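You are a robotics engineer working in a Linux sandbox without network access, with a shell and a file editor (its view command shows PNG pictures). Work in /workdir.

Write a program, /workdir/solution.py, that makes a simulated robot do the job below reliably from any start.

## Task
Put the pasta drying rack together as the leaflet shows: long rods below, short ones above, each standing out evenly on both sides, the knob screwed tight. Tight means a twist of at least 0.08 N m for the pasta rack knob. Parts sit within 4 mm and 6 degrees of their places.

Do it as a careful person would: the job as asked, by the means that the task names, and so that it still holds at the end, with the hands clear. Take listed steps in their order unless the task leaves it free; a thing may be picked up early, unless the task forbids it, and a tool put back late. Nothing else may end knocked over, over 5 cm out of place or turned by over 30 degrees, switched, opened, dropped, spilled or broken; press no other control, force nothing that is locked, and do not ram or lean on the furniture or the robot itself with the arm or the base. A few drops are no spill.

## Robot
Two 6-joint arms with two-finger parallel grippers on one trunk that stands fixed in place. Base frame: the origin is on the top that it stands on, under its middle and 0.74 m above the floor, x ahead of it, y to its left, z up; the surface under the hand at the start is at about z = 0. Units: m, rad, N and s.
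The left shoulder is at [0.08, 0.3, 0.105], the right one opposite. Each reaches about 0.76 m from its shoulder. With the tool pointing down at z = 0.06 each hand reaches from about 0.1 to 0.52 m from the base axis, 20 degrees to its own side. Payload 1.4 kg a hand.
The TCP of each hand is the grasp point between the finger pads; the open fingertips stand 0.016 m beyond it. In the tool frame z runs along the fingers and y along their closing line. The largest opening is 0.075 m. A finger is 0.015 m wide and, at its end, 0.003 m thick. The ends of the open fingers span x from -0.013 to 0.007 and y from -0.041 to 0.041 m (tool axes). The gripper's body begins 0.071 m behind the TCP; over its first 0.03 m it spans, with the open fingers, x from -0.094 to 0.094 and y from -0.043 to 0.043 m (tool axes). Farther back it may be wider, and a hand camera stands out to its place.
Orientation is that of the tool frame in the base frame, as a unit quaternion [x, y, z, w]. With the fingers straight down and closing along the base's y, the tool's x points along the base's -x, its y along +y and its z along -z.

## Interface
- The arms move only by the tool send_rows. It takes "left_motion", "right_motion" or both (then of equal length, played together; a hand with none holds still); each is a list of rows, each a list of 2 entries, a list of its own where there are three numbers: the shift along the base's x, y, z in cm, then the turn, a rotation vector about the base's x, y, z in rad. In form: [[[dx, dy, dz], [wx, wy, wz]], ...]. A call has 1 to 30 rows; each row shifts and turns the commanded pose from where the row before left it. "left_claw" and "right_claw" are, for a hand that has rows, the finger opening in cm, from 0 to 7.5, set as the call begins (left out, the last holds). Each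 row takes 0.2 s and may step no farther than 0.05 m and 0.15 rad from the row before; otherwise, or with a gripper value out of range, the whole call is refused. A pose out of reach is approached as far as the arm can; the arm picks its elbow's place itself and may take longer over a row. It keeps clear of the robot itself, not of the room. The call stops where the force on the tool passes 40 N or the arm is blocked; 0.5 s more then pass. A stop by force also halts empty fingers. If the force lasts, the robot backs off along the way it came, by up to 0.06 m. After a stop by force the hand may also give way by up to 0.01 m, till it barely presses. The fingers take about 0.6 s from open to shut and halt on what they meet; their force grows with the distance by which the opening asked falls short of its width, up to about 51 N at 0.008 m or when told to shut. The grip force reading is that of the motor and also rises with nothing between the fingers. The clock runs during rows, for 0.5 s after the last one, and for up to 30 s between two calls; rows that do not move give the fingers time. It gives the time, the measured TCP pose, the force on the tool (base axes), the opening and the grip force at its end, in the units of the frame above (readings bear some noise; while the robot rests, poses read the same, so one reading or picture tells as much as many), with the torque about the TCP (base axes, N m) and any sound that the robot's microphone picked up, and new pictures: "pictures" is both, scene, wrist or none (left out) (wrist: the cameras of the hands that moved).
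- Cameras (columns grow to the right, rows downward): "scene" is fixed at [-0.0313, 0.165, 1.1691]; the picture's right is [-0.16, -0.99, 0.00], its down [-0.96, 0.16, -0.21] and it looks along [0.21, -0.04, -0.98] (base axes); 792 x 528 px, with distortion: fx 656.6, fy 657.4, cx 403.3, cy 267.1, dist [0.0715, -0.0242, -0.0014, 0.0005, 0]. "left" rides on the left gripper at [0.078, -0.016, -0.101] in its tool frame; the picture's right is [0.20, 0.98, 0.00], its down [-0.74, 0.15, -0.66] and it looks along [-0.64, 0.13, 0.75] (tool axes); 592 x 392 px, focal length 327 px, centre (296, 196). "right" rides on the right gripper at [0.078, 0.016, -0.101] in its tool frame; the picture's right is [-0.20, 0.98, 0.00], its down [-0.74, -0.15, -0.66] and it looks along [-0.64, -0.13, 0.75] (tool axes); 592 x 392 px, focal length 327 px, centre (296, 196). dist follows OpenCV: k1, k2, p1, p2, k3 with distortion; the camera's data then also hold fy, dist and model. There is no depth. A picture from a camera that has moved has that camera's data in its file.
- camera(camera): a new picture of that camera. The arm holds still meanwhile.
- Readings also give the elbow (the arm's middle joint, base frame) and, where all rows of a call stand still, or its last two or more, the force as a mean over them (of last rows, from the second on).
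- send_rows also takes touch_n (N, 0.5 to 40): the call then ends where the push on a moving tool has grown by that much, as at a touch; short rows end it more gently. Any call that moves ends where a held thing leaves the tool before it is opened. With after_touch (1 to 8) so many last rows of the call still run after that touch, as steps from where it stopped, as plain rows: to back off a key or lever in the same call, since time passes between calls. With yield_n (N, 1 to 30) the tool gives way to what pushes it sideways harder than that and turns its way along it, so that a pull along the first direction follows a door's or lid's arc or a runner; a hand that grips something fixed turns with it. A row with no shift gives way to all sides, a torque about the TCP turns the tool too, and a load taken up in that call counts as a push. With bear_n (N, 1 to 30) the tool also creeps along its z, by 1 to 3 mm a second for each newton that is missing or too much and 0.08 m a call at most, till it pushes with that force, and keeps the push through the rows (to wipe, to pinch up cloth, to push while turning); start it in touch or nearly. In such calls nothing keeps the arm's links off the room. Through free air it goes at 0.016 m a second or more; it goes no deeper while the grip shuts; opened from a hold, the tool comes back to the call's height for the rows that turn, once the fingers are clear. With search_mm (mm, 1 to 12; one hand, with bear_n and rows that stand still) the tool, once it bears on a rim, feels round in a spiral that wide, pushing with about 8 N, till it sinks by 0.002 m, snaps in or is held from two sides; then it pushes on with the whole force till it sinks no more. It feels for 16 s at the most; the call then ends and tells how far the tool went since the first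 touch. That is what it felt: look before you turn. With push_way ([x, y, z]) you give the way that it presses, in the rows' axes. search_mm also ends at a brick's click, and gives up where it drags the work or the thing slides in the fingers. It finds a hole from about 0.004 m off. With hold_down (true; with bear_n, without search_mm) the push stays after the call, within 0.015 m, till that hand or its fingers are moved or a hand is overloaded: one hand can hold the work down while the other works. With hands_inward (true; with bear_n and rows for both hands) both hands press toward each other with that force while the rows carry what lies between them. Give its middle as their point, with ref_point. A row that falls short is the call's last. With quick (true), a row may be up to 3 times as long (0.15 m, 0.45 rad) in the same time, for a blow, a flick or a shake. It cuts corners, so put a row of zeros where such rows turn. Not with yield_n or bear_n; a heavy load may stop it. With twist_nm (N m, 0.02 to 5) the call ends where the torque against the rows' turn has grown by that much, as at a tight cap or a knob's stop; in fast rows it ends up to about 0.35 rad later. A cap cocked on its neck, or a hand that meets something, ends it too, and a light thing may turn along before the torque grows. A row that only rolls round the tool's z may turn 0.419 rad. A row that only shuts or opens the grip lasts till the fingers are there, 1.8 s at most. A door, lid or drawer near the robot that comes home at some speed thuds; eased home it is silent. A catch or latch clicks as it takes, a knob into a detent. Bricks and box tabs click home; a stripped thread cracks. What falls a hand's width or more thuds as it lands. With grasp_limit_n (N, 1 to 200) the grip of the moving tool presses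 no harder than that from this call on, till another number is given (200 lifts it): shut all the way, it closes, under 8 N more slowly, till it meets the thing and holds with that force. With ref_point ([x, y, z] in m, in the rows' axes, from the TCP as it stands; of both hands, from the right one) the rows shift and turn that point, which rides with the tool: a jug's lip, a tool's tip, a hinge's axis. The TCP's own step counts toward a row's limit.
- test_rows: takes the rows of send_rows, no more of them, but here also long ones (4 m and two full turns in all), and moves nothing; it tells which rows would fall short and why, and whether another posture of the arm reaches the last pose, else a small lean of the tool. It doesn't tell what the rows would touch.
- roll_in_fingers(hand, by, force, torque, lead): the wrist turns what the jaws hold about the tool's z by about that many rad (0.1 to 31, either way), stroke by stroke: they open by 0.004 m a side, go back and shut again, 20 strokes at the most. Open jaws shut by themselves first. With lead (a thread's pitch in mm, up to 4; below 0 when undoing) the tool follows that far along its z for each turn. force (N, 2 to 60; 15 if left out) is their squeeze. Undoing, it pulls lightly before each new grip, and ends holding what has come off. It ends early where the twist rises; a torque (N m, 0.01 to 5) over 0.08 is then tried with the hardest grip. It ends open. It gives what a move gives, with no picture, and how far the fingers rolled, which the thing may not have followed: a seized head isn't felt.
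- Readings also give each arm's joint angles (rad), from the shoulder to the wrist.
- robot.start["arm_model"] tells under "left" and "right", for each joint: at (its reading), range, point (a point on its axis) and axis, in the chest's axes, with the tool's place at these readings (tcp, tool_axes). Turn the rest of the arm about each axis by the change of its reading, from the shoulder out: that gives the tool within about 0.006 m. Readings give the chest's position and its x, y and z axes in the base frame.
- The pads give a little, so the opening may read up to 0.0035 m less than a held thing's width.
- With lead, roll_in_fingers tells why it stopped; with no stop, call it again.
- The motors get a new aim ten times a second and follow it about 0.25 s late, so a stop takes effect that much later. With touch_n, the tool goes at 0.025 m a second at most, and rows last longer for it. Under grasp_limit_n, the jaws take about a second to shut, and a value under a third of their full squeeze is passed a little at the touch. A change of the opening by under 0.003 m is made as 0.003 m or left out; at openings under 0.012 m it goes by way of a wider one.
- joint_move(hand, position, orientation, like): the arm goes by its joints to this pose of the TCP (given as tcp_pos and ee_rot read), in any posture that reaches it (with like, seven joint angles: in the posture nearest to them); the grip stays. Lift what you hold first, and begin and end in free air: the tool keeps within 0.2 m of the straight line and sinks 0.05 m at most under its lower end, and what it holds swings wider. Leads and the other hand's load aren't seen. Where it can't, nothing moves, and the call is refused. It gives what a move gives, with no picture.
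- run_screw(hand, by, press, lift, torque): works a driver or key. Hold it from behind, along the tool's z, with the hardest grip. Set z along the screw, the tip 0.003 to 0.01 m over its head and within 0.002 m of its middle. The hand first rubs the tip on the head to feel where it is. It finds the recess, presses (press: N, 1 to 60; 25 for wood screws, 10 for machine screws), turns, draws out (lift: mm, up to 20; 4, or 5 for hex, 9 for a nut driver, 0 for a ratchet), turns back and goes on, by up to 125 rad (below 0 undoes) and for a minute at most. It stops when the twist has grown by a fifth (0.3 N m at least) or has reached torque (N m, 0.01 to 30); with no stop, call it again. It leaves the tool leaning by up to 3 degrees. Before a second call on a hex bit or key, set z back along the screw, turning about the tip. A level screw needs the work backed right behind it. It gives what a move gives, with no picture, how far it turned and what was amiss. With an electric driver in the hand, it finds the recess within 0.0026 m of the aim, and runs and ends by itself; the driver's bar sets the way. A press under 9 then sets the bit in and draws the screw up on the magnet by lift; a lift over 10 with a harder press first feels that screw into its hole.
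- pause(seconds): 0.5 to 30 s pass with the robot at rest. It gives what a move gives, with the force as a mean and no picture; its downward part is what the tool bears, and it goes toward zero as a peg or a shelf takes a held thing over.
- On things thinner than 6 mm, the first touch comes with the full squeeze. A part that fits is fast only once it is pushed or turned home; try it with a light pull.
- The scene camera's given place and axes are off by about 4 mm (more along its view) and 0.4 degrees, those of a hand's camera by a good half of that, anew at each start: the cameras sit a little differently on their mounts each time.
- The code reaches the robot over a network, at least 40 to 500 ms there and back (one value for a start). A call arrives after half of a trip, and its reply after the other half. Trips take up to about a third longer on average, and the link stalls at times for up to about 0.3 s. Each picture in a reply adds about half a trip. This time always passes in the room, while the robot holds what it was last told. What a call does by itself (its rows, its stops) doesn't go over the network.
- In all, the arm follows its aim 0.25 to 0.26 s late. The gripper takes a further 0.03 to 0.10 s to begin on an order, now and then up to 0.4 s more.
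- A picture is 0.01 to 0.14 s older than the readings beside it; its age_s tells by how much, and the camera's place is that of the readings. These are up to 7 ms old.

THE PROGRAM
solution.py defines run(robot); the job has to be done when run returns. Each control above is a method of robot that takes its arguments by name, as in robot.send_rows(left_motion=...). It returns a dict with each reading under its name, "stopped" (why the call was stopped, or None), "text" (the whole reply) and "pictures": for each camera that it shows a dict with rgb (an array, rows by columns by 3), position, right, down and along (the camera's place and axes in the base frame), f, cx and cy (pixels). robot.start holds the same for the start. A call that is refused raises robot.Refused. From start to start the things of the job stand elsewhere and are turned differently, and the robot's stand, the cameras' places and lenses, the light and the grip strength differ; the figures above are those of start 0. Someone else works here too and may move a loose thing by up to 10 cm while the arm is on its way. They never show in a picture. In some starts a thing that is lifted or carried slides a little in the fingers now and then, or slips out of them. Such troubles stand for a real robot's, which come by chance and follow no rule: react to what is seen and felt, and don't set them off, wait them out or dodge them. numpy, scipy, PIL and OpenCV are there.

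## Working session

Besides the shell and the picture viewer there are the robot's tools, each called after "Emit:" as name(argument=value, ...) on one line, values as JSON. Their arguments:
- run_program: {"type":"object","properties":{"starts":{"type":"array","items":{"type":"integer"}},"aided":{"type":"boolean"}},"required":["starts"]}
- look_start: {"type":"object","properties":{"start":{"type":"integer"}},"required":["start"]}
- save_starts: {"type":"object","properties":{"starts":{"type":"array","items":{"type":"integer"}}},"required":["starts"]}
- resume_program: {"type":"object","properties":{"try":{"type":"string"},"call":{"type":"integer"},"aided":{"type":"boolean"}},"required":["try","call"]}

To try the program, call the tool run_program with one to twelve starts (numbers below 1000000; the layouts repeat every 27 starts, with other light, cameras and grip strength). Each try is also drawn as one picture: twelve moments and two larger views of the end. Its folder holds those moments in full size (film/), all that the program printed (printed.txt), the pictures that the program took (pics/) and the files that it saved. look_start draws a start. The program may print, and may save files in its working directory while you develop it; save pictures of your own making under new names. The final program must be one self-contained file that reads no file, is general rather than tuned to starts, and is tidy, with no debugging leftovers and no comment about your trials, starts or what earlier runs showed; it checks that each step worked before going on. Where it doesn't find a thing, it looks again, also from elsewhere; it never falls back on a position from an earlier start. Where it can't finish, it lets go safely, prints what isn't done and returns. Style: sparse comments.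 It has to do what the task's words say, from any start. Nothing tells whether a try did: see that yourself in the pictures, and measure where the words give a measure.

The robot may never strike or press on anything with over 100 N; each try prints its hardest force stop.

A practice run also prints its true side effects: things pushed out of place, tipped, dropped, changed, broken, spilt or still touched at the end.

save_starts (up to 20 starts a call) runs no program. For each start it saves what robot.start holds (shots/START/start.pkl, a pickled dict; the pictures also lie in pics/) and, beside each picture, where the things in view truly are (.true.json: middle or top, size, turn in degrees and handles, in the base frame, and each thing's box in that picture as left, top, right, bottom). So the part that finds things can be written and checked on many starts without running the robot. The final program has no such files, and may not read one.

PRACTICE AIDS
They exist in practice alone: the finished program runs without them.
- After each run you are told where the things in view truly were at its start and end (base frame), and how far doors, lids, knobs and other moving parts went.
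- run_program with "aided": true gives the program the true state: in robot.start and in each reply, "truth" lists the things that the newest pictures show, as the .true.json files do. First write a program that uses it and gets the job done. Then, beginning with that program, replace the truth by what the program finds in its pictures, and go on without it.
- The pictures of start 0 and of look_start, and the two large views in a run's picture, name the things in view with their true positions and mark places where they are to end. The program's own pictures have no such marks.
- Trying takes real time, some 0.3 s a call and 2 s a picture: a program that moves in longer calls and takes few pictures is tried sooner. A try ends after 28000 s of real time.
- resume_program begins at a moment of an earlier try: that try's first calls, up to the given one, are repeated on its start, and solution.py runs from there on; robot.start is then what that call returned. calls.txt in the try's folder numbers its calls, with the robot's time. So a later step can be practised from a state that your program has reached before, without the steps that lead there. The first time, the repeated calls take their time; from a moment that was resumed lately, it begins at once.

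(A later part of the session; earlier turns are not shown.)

View /workdir/dev/v.png

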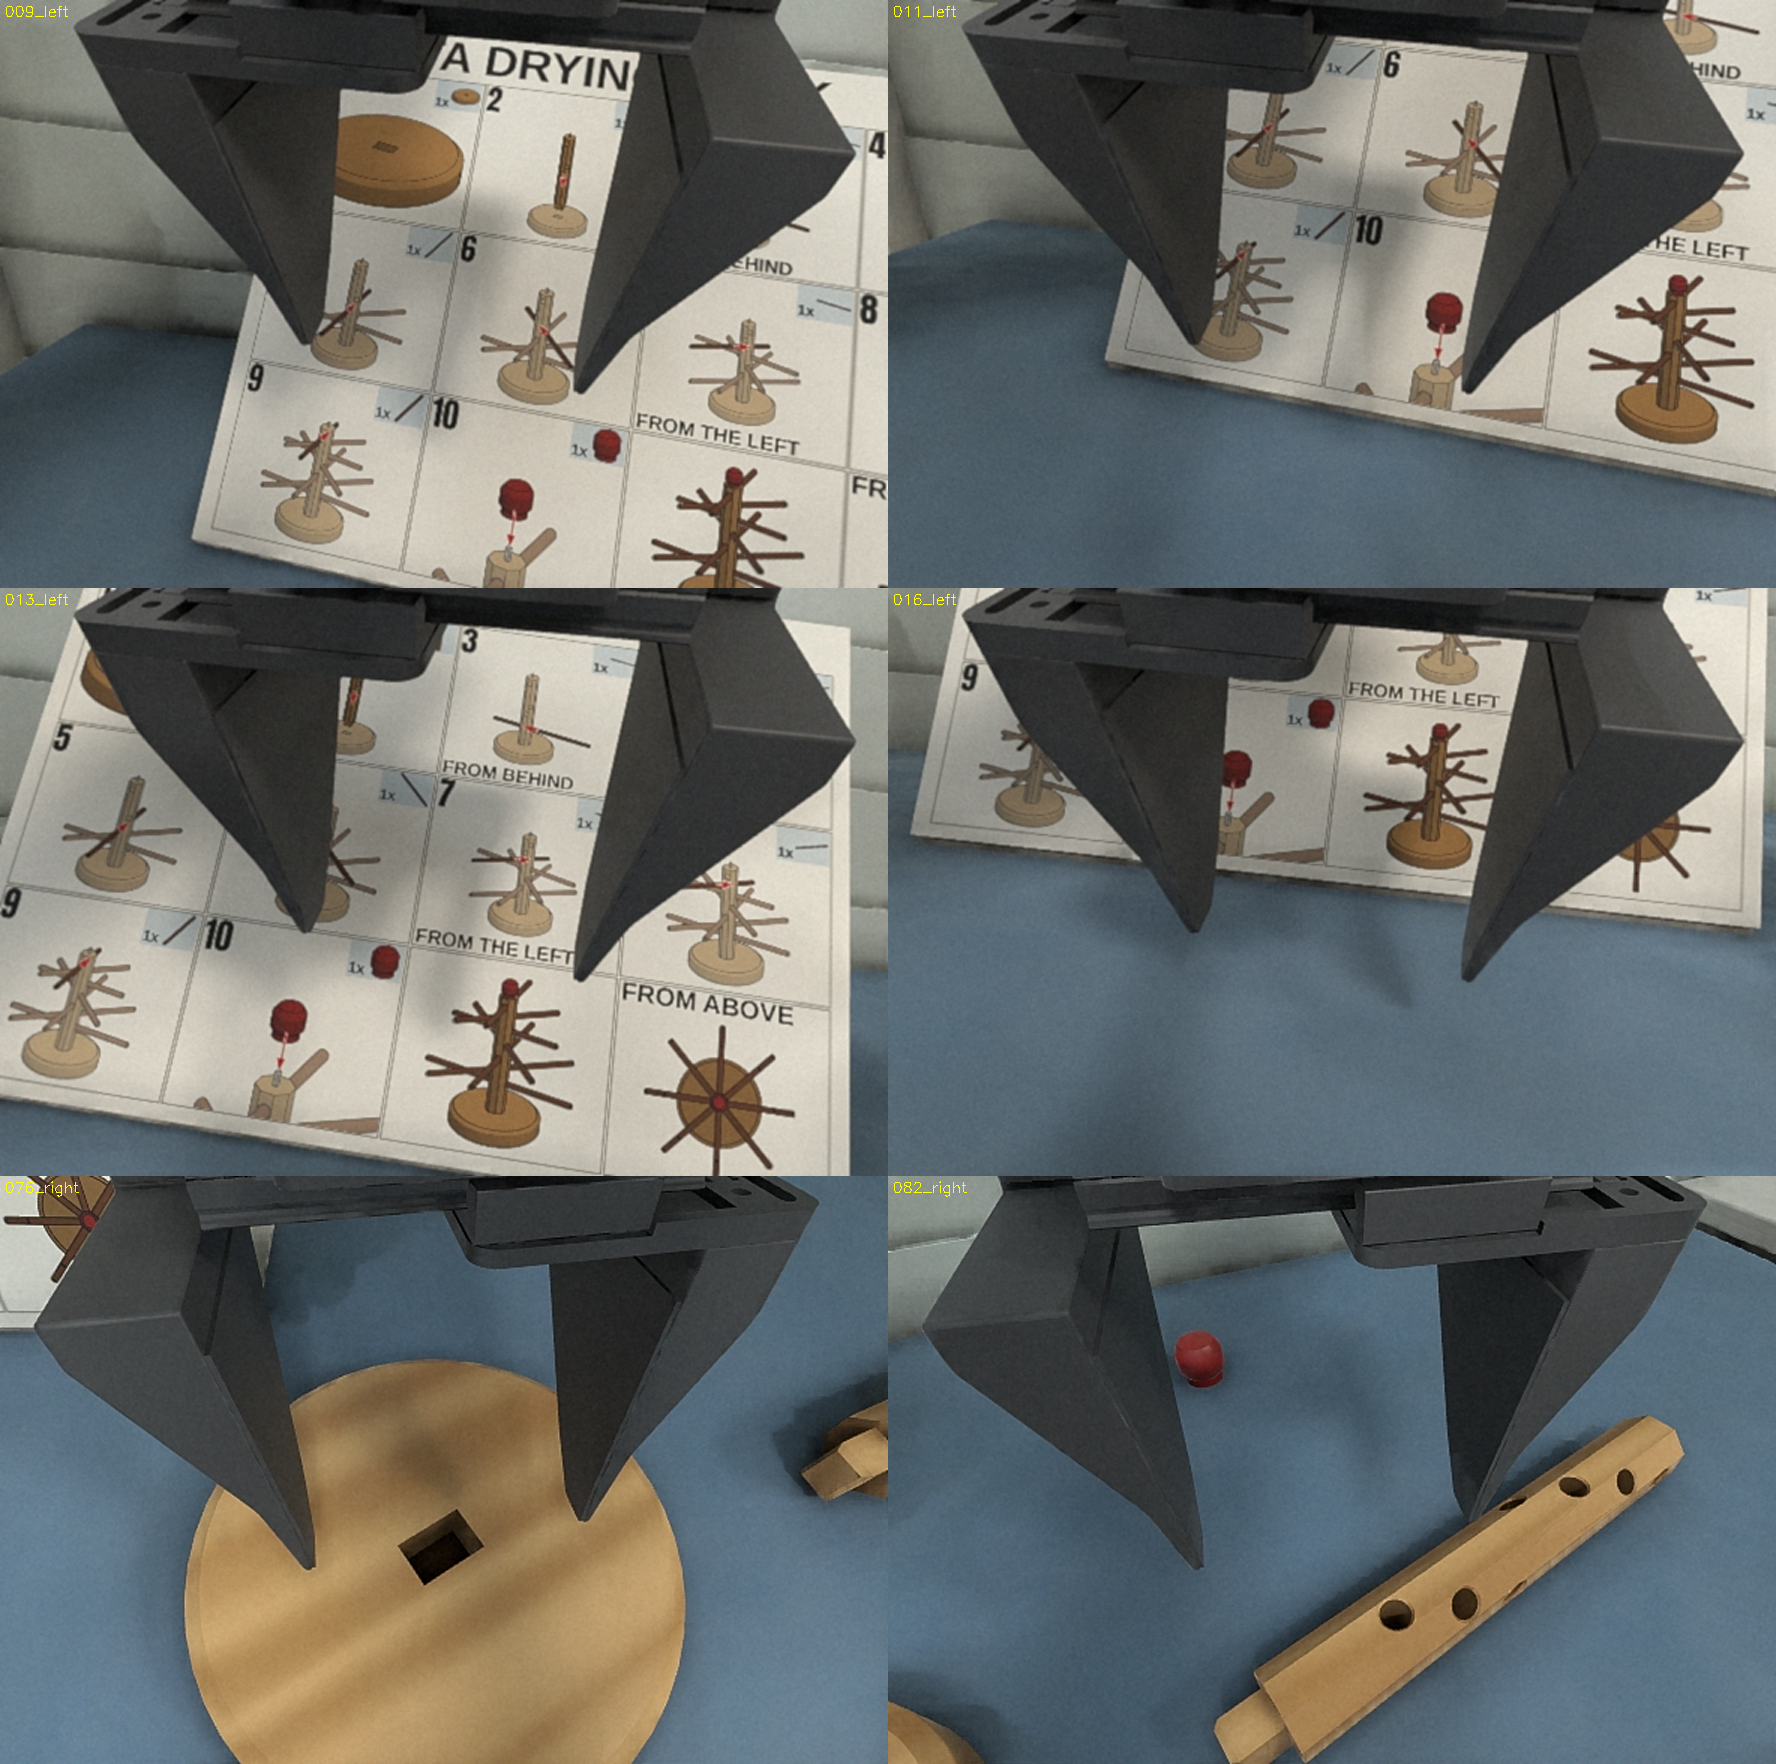

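```bash
cd /workdir; cat > dev/base0.py <<'E'
import numpy as np, cv2, pickle, os
from scipy.spatial.transform import Rotation as Rot
np.set_printoptions(precision=4, suppress=True, linewidth=160)
def rv(v): return Rot.from_rotvec(v).as_matrix()
def logr(R): return Rot.from_matrix(R).as_rotvec()
def rx(a): c,s=np.cos(a),np.sin(a); return np.array([[1,0,0],[0,c,-s],[0,s,c]])
def ry(a): c,s=np.cos(a),np.sin(a); return np.array([[c,0,s],[0,1,0],[-s,0,c]])
def rz(a): c,s=np.cos(a),np.sin(a); return np.array([[c,-s,0],[s,c,0],[0,0,1]])
DOWN=np.diag([-1.,1,-1])
def tool(head,tilt=0,roll=0):
    return rz(np.radians(head))@rx(np.radians(roll))@ry(-np.radians(tilt))@DOWN
SIDE={'left':1,'right':-1}
TIP=np.array([0.044,0,0.1663])
LO=np.array([-2.5,-1.5359,0.035,-1.5359,-1.5359,-2.059]); HI=np.array([2.5,2.059,3.054,1.5359,1.5359,2.059])
def canon(h,q):
    s=SIDE[h]; return np.array([-s*q[0],q[1],q[3],q[4],-s*(q[5]-np.pi/2),-s*q[6]])
def fk(h,a,pts=False):
    R=rz(a[0]); p=np.array([0.06,0.3*SIDE[h],0.105])+R[:,0]*0.02; P=[p]
    p=p+(R@ry(a[1]))[:,2]*0.264; P.append(p)
    p=p+R@ry(a[1]+a[2])@np.array([-0.06,0,0.245]); P.append(p)
    R=R@ry(a[1]+a[2]+a[3]); p=p+R[:,2]*0.074; P.append(p)
    R=R@rx(a[4])@rz(a[5]); p=p+R@TIP; P.append(p)
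    return (p,R,P) if pts else (p,R)
def ik(h,p,R,m=0.04):
    w=p-R@TIP-np.array([0.06,0.3*SIDE[h],0.105])
    a0=np.arctan2(w[1],w[0]); M=rz(-a0)@R
    a4=-np.arcsin(np.clip(M[1,2],-1,1)); phi=np.arctan2(M[0,2],M[2,2])%(2*np.pi); a5=np.arctan2(M[1,0],M[1,1])
    r=np.hypot(w[0],w[1])-0.02-0.074*np.sin(phi); z=w[2]-0.074*np.cos(phi)
    l1,l2=0.264,np.hypot(0.06,0.245)
    c=(r*r+z*z-l1*l1-l2*l2)/(2*l1*l2)
    if abs(c)>0.98: return None
    e=np.arccos(c); a1=np.arctan2(r,z)-np.arctan2(l2*np.sin(e),l1+l2*c); a2=e+np.arctan2(0.06,0.245)
    a=np.array([a0,a1,a2,phi-a1-a2,a4,a5])
    return a if np.all(a>LO+m) and np.all(a<HI-m) else None
class Arm:
    def __init__(s,robot,h):
        s.r=robot; s.h=h; s.last=robot.start
        s.cp,s.cR=s.pose()
    def pose(s):
        return np.array(s.last[s.h+'_tcp_pos']),Rot.from_quat(s.last[s.h+'_ee_rot']).as_matrix()
    def rows(s,rows,claw=None,**k):
        k[s.h+'_motion']=rows
        if claw is not None: k[s.h+'_claw']=claw
        s.last=s.r.send_rows(**k)
        if s.last['stopped']: print('STOP',s.last['stopped']); s.cp,s.cR=s.pose()
        return s.last
    def path(s,poses,**k):
        for i in range(0,len(poses),30):
            rows=[]
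            for p,R in poses[i:i+30]:
                rows.append([list((p-s.cp)*100),list(logr(R@s.cR.T))]); s.cp,s.cR=p,R
            o=s.rows(rows,**k)
            if o['stopped']: break
        return o
    def go(s,p,R=None,v=0.03,w=0.12,**k):
        if R is None: R=s.cR
        p=np.array(p,float)
        d=p-s.cp; r=logr(R@s.cR.T)
        n=int(max(1,np.ceil(max(np.linalg.norm(d)/v,np.linalg.norm(r)/w))))
        return s.path([(s.cp+d*i/n,rv(r*i/n)@s.cR) for i in range(1,n+1)],**k)
    def goj(s,b,**k):
        a=ik(s.h,s.cp,s.cR,-0.1)
        for n in range(1,200):
            P=[fk(s.h,a+(b-a)*i/n) for i in range(n+1)]
            if all(np.linalg.norm(x[0]-y[0])<0.04 and np.linalg.norm(logr(x[1]@y[1].T))<0.14 for x,y in zip(P,P[1:])): break
        return s.path(P[1:]+[P[-1]],**k)
    def show(s,tag=''):
        p,R=s.pose()
        print(tag,s.h,'p',p,'err mm',((p-s.cp)*1000).round(1),'deg',np.degrees(logr(R@s.cR.T)).round(2),'F',s.last[s.h+'_contact_force'],'T',s.last[s.h+'_torque'],'w',s.last[s.h+'_gripper_width'])
    def snap(s,tag='',c=None):
        o=s.r.camera(camera=c or s.h); o['tag']=tag; o['hand']=s.h; o['read']={k:v for k,v in s.last.items() if k!='pictures'}; o['cmd']=(s.cp,s.cR); LOG.append(o); return o
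LOG=[]
def dump(): pickle.dump(LOG,open('log.pkl','wb'))
def camof(h,p,R):
    s=SIDE[h]; al=np.array([-0.64,0.13*s,0.75]); ri=np.array([0.2*s,0.98,0]); dn=np.cross(al,ri)
    return p+R@np.array([0.078,-0.016*s,-0.101]),R@np.array([ri,dn,al]).T
def views(h,target,n,rng,dmin,dmax,box=(220,370,70,150),zmin=0.08,xmax=0.45):
    out=[]
    for it in range(200000):
        R=tool(rng.uniform(-180,180),rng.uniform(-40,45),rng.uniform(-40,40))
        c0,Rc=camof(h,np.zeros(3),R)
        ray=Rc@np.array([(rng.uniform(*box[:2])-296)/327,(rng.uniform(*box[2:])-196)/327,1]); ray/=np.linalg.norm(ray)
        if ray[2]>-0.5: continue
        p=target-ray*rng.uniform(dmin,dmax)-c0
        a=ik(h,p,R,0.08)
        if a is None or p[2]<zmin or (p+c0)[2]<0.08 or a[1]<-0.7 or a[2]>2.4: continue
        P=fk(h,a,True)[2]
        if max(x[0] for x in P)>xmax or min(x[0] for x in P[2:])<0.13: continue
        out.append(a)
        if len(out)==n: break
    return out
E
cat dev/base0.py > solution.py; cat >> solution.py <<'E'
def run(robot):
    L=Arm(robot,'left'); R=Arm(robot,'right')
    rng=np.random.default_rng(0)
    T={t['name']:np.array(t['centre']) for t in robot.start['truth']}
    park=np.array([0,-0.5,1.7,1.3,0,0])
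    for A in (L,R): A.go(A.cp+[-0.08,0,0.03]); A.goj(park); A.show()
    L.snap('scene','scene')
    for A in (L,R):
        for a in views(A.h,T['pasta rack foot']+[0,0,0.015],24,rng,0.2,0.36,zmin=0.1):
            A.goj(a); A.snap('foot')
        A.goj(park)
    for a in views('right',T['pasta rack post'],10,rng,0.16,0.22,zmin=0.065,xmax=0.62):
        R.goj((a+park)/2);R.goj(a); R.snap('post');R.goj((a+park)/2)
    for a in views('right',T['pasta rack knob'],4,rng,0.12,0.16,zmin=0.06,xmax=0.62,box=(250,340,100,280)):
        R.goj((a+park)/2);R.goj(a); R.snap('knob');R.goj((a+park)/2)
    dump()
E
python3 - <<'E'
exec(open('dev/base0.py').read())
l=pickle.load(open('runs/004_start22/log.pkl','rb'))
print(l[0]['truth'] if not isinstance(l[0]['truth'],list) else l[0]['truth'][:2])
for s in (0,1):
  d=pickle.load(open(f'shots/{s}/start.pkl','rb'))
  for h in SIDE:
    a=canon(h,d[h+'_joint angles']); p,R=fk(h,a); Rm=Rot.from_quat(d[h+'_ee_rot']).as_matrix()
    print(p-d[h+'_tcp_pos'],logr(R@Rm.T),ik(h,p,R)-a)
    c=d['pictures'][h]; print(Rm.T@(c['position']-d[h+'_tcp_pos']),Rm.T@c['right'],Rm.T@c['along'])
print(fk('left',canon('left',[0.644, 0.644, 0.0, 1.241, 0.824, 1.726, 0.342]))[0]-[0.4609,0.0125,0.0613])
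print(fk('left',canon('left',[0.599, 1.023, 0.0, 0.305, 1.421, 1.709, 0.3]))[0]-[0.4973,0.0146,0.1212])
print(fk('right',canon('right',[-0.443, 0.724, 0.0, 0.885, 1.524, 1.546, -0.264]))[0]-[ 0.4198,-0.4792,0.1121])
E
```

```text
[{'name': 'pasta rack foot', 'centre': [0.39, -0.264, 0.015], 'size': [0.17, 0.17, 0.03], 'yaw': -66.0, 'tilt': 0, 'foot_top_z': [0.0, 0.03]}, {'name': 'pasta rack post', 'centre': [0.431, -0.558, 0.017], 'size': [0.034, 0.034, 0.27], 'yaw': -115.0, 'tilt': 90, 'foot_top_z': [0.0, 0.034]}]
[0.0002 0.     0.0001] [-0.0008 -0.0005  0.    ] [-0. -0.  0. -0.  0. -0.]
[ 0.078  -0.0162 -0.1011] [ 0.2029  0.9791 -0.0003] [-0.6428  0.1334  0.7544]
[-0.0001  0.0002 -0.0001] [ 0.0006 -0.0005  0.0028] [ 0. -0.  0. -0. -0.  0.]
[ 0.0781  0.0148 -0.1004] [-0.2021  0.9793 -0.0005] [-0.6429 -0.1322  0.7546]
[ 0.0002 -0.0003  0.0005] [-0.0016 -0.0015 -0.0008] [ 0. -0.  0. -0. -0.  0.]
[ 0.0777 -0.0159 -0.1014] [ 0.2028  0.9791 -0.0004] [-0.6427  0.1334  0.7544]
[-0.0001  0.     -0.0003] [-0.0004  0.0015 -0.0001] [-0. -0.  0. -0.  0. -0.]
[ 0.0773  0.0154 -0.1006] [-0.2034  0.9792 -0.0021] [-0.6425 -0.1319  0.7549]
[0.0003 0.0002 0.0004]
[-0.0006 -0.0006  0.0001]
[-0.0001  0.0004  0.0004]
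```

Emit:
run_program(starts=[21,20], aided=true)

```text
start 21: the program ran to its end; ended at 303 s after 160 calls; force stops 0; side effects: none; picture: runs/005_start21/film.png
truly, at the start (base frame, m): pasta rack foot middle [0.299, 0.037, 0.015], turned 127.0 degrees; pasta rack post middle [0.516, -0.254, 0.017], turned -129.0 degrees; long drying rod middle [0.312, 0.36, 0.018], turned -84.0 degrees; long drying rod middle [0.358, 0.365, 0.018], turned -84.0 degrees; long drying rod middle [0.404, 0.37, 0.018], turned -84.0 degrees; long drying rod middle [0.45, 0.375, 0.018], turned -84.0 degrees; short drying rod middle [0.199, -0.221, 0.018], turned -120.0 degrees; short drying rod middle [0.239, -0.244, 0.018], turned -120.0 degrees; short drying rod middle [0.279, -0.267, 0.018], turned -120.0 degrees; pasta rack knob middle [0.377, -0.464, 0.016], turned 132.0 degrees; long rod rest middle [0.381, 0.368, 0.009], turned -84.0 degrees; short rod rest middle [0.239, -0.244, 0.009], turned -120.0 degrees; pasta rack leaflet middle [0.632, 0.355, 0.133], turned -90.0 degrees
truly, at the end (base frame, m): pasta rack foot middle [0.299, 0.037, 0.015], turned 127.0 degrees; pasta rack post middle [0.516, -0.254, 0.017], turned -129.0 degrees; long drying rod middle [0.312, 0.36, 0.018], turned -84.0 degrees; long drying rod middle [0.358, 0.365, 0.018], turned -84.0 degrees; long drying rod middle [0.404, 0.37, 0.018], turned -84.0 degrees; long drying rod middle [0.45, 0.375, 0.018], turned -84.0 degrees; short drying rod middle [0.199, -0.221, 0.018], turned -120.0 degrees; short drying rod middle [0.239, -0.244, 0.018], turned -120.0 degrees; short drying rod middle [0.279, -0.267, 0.018], turned -120.0 degrees; pasta rack knob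 middle [0.377, -0.464, 0.016], turned 132.0 degrees; short rod rest middle [0.239, -0.244, 0.009], turned -120.0 degrees; long rod rest middle [0.381, 0.368, 0.009], turned -84.0 degrees; pasta rack leaflet middle [0.632, 0.355, 0.133], turned -90.0 degrees
 left p [0.2675 0.2974 0.2619] err mm [-1.1 -2.6 -0.6] deg [-0.58  0.76 -0.43] F [0.9, 0.2, 2.5] T [-0.02, 0.07, -0.04] w 0.0749
 right p [ 0.2669 -0.2991  0.2623] err mm [-1.7  0.9 -0.2] deg [-0.04  0.65  0.11] F [0.7, 0.1, 1.1] T [-0.01, 0.03, 0.03] w 0.0749

start 20: the program ran to its end; ended at 294 s after 160 calls; force stops 0; side effects: none; picture: runs/005_start20/film.png
truly, at the start (base frame, m): pasta rack foot middle [0.321, 0.056, 0.015], turned 172.0 degrees; pasta rack post middle [0.547, -0.185, 0.017], turned -136.0 degrees; long drying rod middle [0.218, 0.358, 0.018], turned -69.0 degrees; long drying rod middle [0.261, 0.374, 0.018], turned -69.0 degrees; long drying rod middle [0.304, 0.391, 0.018], turned -69.0 degrees; long drying rod middle [0.347, 0.407, 0.018], turned -69.0 degrees; short drying rod middle [0.32, -0.253, 0.018], turned -71.0 degrees; short drying rod middle [0.364, -0.238, 0.018], turned -71.0 degrees; short drying rod middle [0.408, -0.223, 0.018], turned -71.0 degrees; pasta rack knob middle [0.334, -0.403, 0.016], turned -128.0 degrees; short rod rest middle [0.364, -0.238, 0.009], turned -71.0 degrees; long rod rest middle [0.282, 0.382, 0.009], turned -69.0 degrees; pasta rack leaflet middle [0.644, 0.35, 0.133], turned -97.0 degrees
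truly, at the end (base frame, m): pasta rack foot middle [0.321, 0.056, 0.015], turned 172.0 degrees; pasta rack post middle [0.547, -0.185, 0.017], turned -136.0 degrees; long drying rod middle [0.218, 0.358, 0.018], turned -69.0 degrees; long drying rod middle [0.261, 0.374, 0.018], turned -69.0 degrees; long drying rod middle [0.304, 0.391, 0.018], turned -69.0 degrees; long drying rod middle [0.347, 0.407, 0.018], turned -69.0 degrees; short drying rod middle [0.32, -0.253, 0.018], turned -71.0 degrees; short drying rod middle [0.364, -0.238, 0.018], turned -71.0 degrees; short drying rod middle [0.408, -0.223, 0.018], turned -71.0 degrees; pasta rack knob middle [0.334, -0.403, 0.016], turned -128.0 degrees; short rod rest middle [0.364, -0.238, 0.009], turned -71.0 degrees; long rod rest middle [0.282, 0.382, 0.009], turned -69.0 degrees; pasta rack leaflet middle [0.644, 0.35, 0.133], turned -97.0 degrees
 left p [0.2665 0.2987 0.2634] err mm [-2.1 -1.3  0.9] deg [-0.33  0.14 -0.11] F [-0.1, -0.8, 0.8] T [-0.02, 0.02, 0.03] w 0.075
 right p [ 0.2681 -0.2985  0.2631] err mm [-0.5  1.5  0.6] deg [0.4  0.4  0.25] F [0.9, -0.3, 1.7] T [0.03, 0.08, 0.04] w 0.075
```

```bash
cd /workdir; ls runs; cat runs/*_start21/printed.txt
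```

```text
002_start1
004_start22
005_start20
005_start21
 left p [0.2675 0.2974 0.2619] err mm [-1.1 -2.6 -0.6] deg [-0.58  0.76 -0.43] F [0.9, 0.2, 2.5] T [-0.02, 0.07, -0.04] w 0.0749
 right p [ 0.2669 -0.2991  0.2623] err mm [-1.7  0.9 -0.2] deg [-0.04  0.65  0.11] F [0.7, 0.1, 1.1] T [-0.01, 0.03, 0.03] w 0.0749
```

```bash
cd /workdir; cat > dev/viewlog.py <<'E'
import sys,cv2,numpy as np,pickle
# viewlog.py run cols scale idx...
l=pickle.load(open(sys.argv[1]+'/log.pkl','rb'))
cols,sc=int(sys.argv[2]),float(sys.argv[3]); ims=[]
for i in sys.argv[4:]:
    o=l[int(i)]; c=list(o['pictures'])[0]
    im=o['pictures'][c]['rgb'][:,:,::-1]
    im=cv2.resize(im,(int(592*sc),int(392*sc)),interpolation=cv2.INTER_CUBIC if sc>1 else cv2.INTER_AREA)
    cv2.putText(im,f"{i} {o['tag']}",(4,16),0,0.5,(0,255,255),1); ims.append(im)
while len(ims)%cols: ims.append(np.zeros_like(ims[0]))
cv2.imwrite('dev/v.png',np.vstack([np.hstack(ims[i:i+cols]) for i in range(0,len(ims),cols)]))
E
python3 dev/viewlog.py runs/005_start21 3 1 49 50 51 52 53 54 55 56 57 59 60 61
```

```text
(no output)
```

View /workdir/dev/v.png

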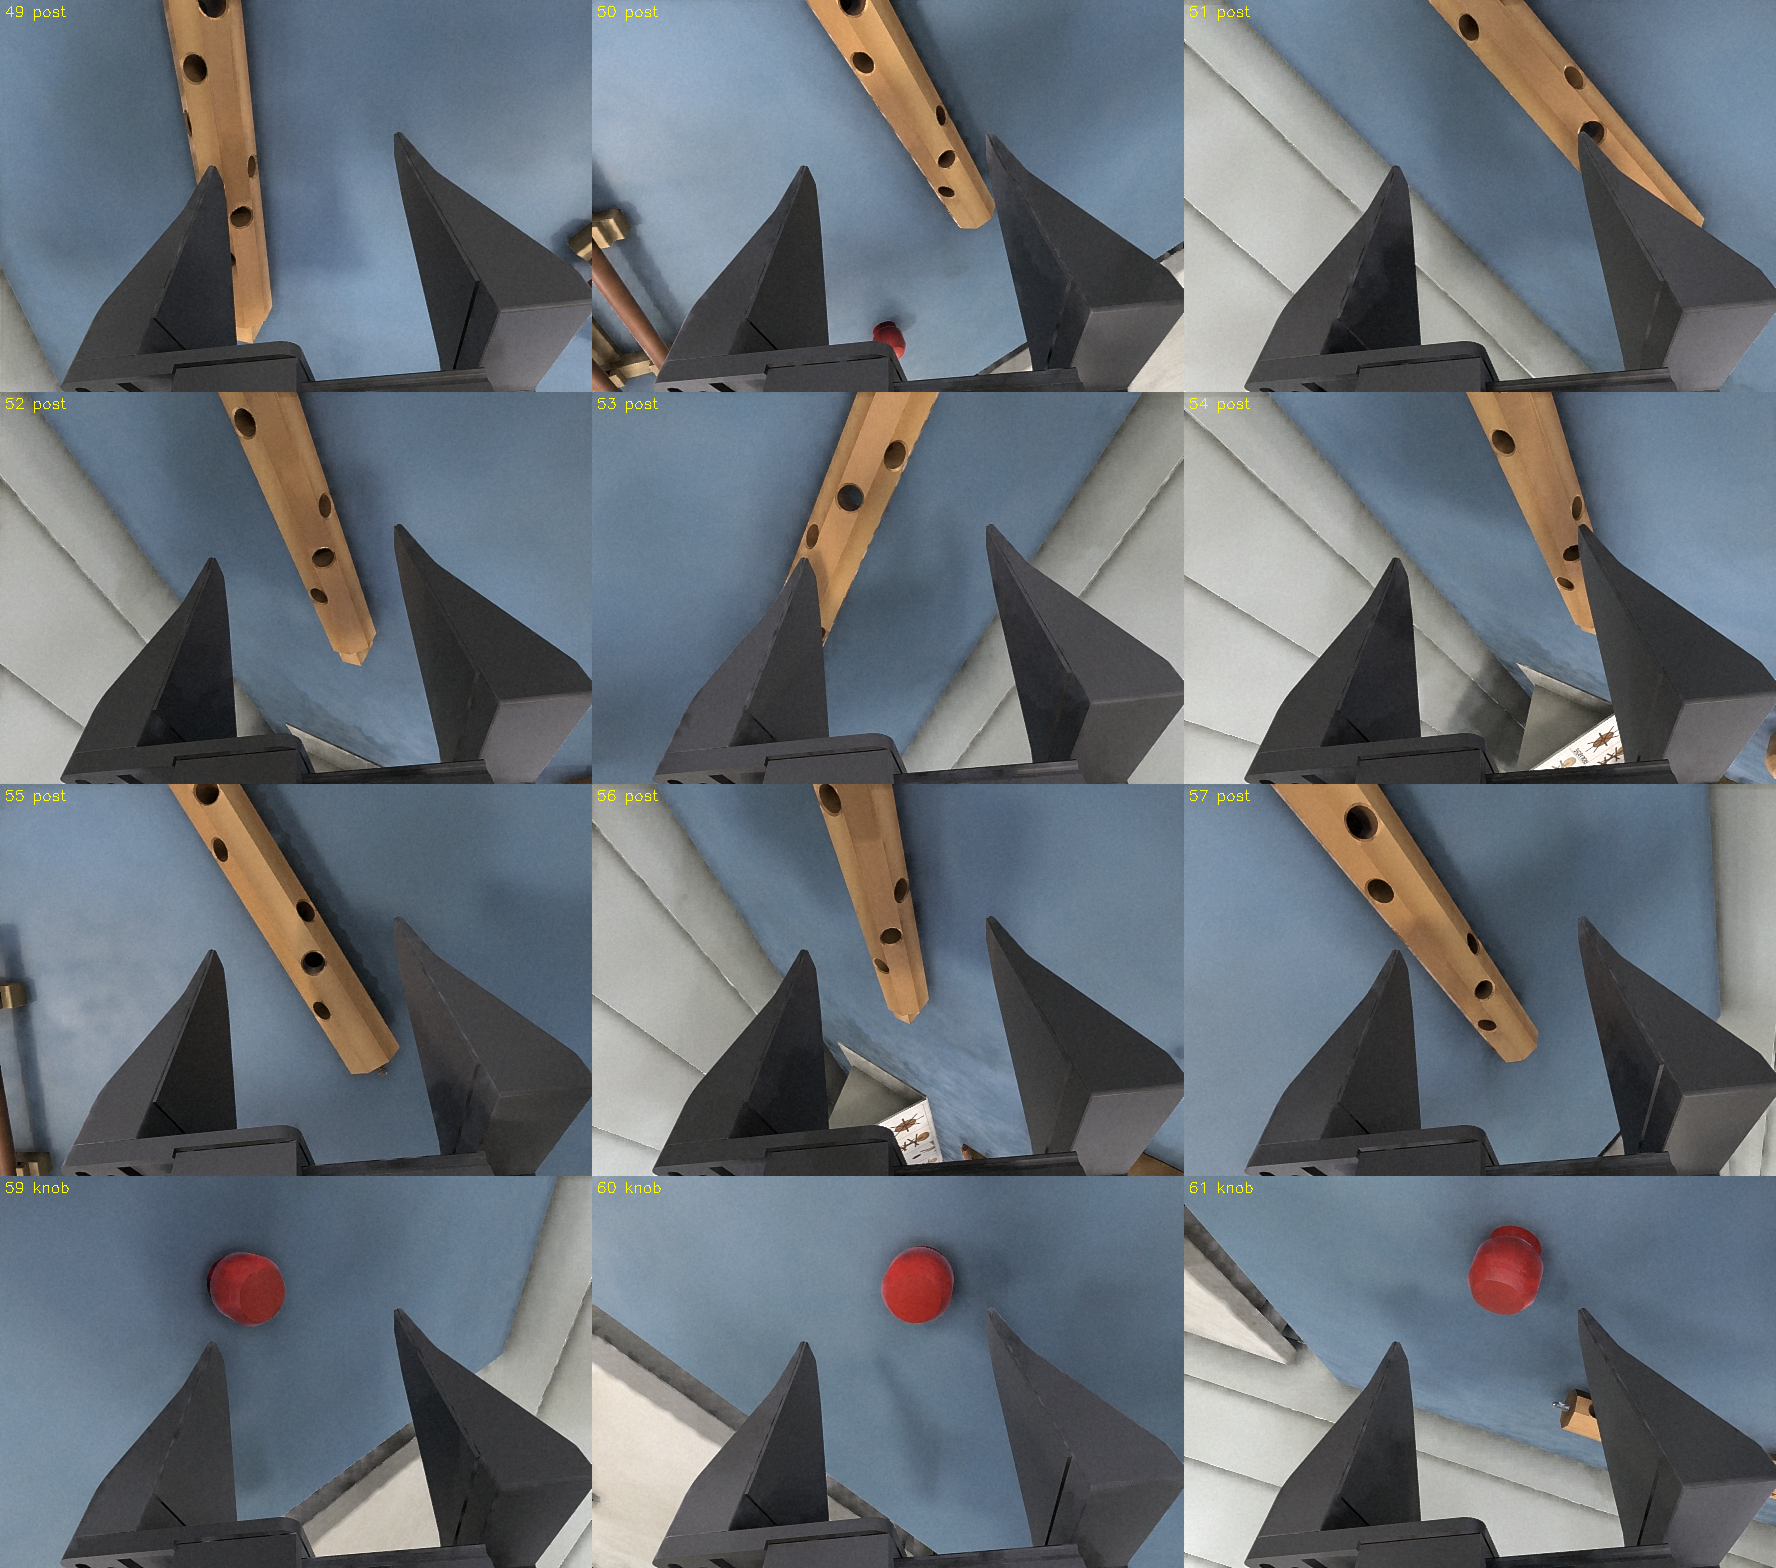

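```bash
cd /workdir; cat > dev/ov.py <<'E'
exec(open('dev/base0.py').read())
l=pickle.load(open('runs/005_start21/log.pkl','rb'))
ims=[]
for i in (1,2,3,4,5,6,25,26,27):
    o=l[i]; c=list(o['pictures'].values())[0]; im=c['rgb'][:,:,::-1].copy()
    t=np.linspace(0,6.283,60)
    for z in (0,0.03):
        P=np.c_[0.299+0.085*np.cos(t),0.037+0.085*np.sin(t),z+0*t]; P=np.vstack([P,[0.299,0.037,0.03]])
        X=(P-c['position'])@np.array([c['right'],c['down'],c['along']]).T
        for u in X[:,:2]/X[:,2:]*c['f']+[c['cx'],c['cy']]: cv2.circle(im,(int(u[0]),int(u[1])),1,(255,0,255),-1)
    ims.append(im)
cv2.imwrite('dev/v.png',np.vstack([np.hstack(ims[i:i+3]) for i in range(0,9,3)]))
E
python3 dev/ov.py; for s in 0 1 2 3 4 5; do cut -c140- shots/$s/pics/000_left.json; echo; done
```

```text
58], "f": 327.0, "cx": 296.0, "cy": 196.0, "age_s": 0.038}

709], "f": 327.0, "cx": 296.0, "cy": 196.0, "age_s": 0.112}

565], "f": 327.0, "cx": 296.0, "cy": 196.0, "age_s": 0.047}

545], "f": 327.0, "cx": 296.0, "cy": 196.0, "age_s": 0.068}

686], "f": 327.0, "cx": 296.0, "cy": 196.0, "age_s": 0.091}

93], "f": 327.0, "cx": 296.0, "cy": 196.0, "age_s": 0.035}
```

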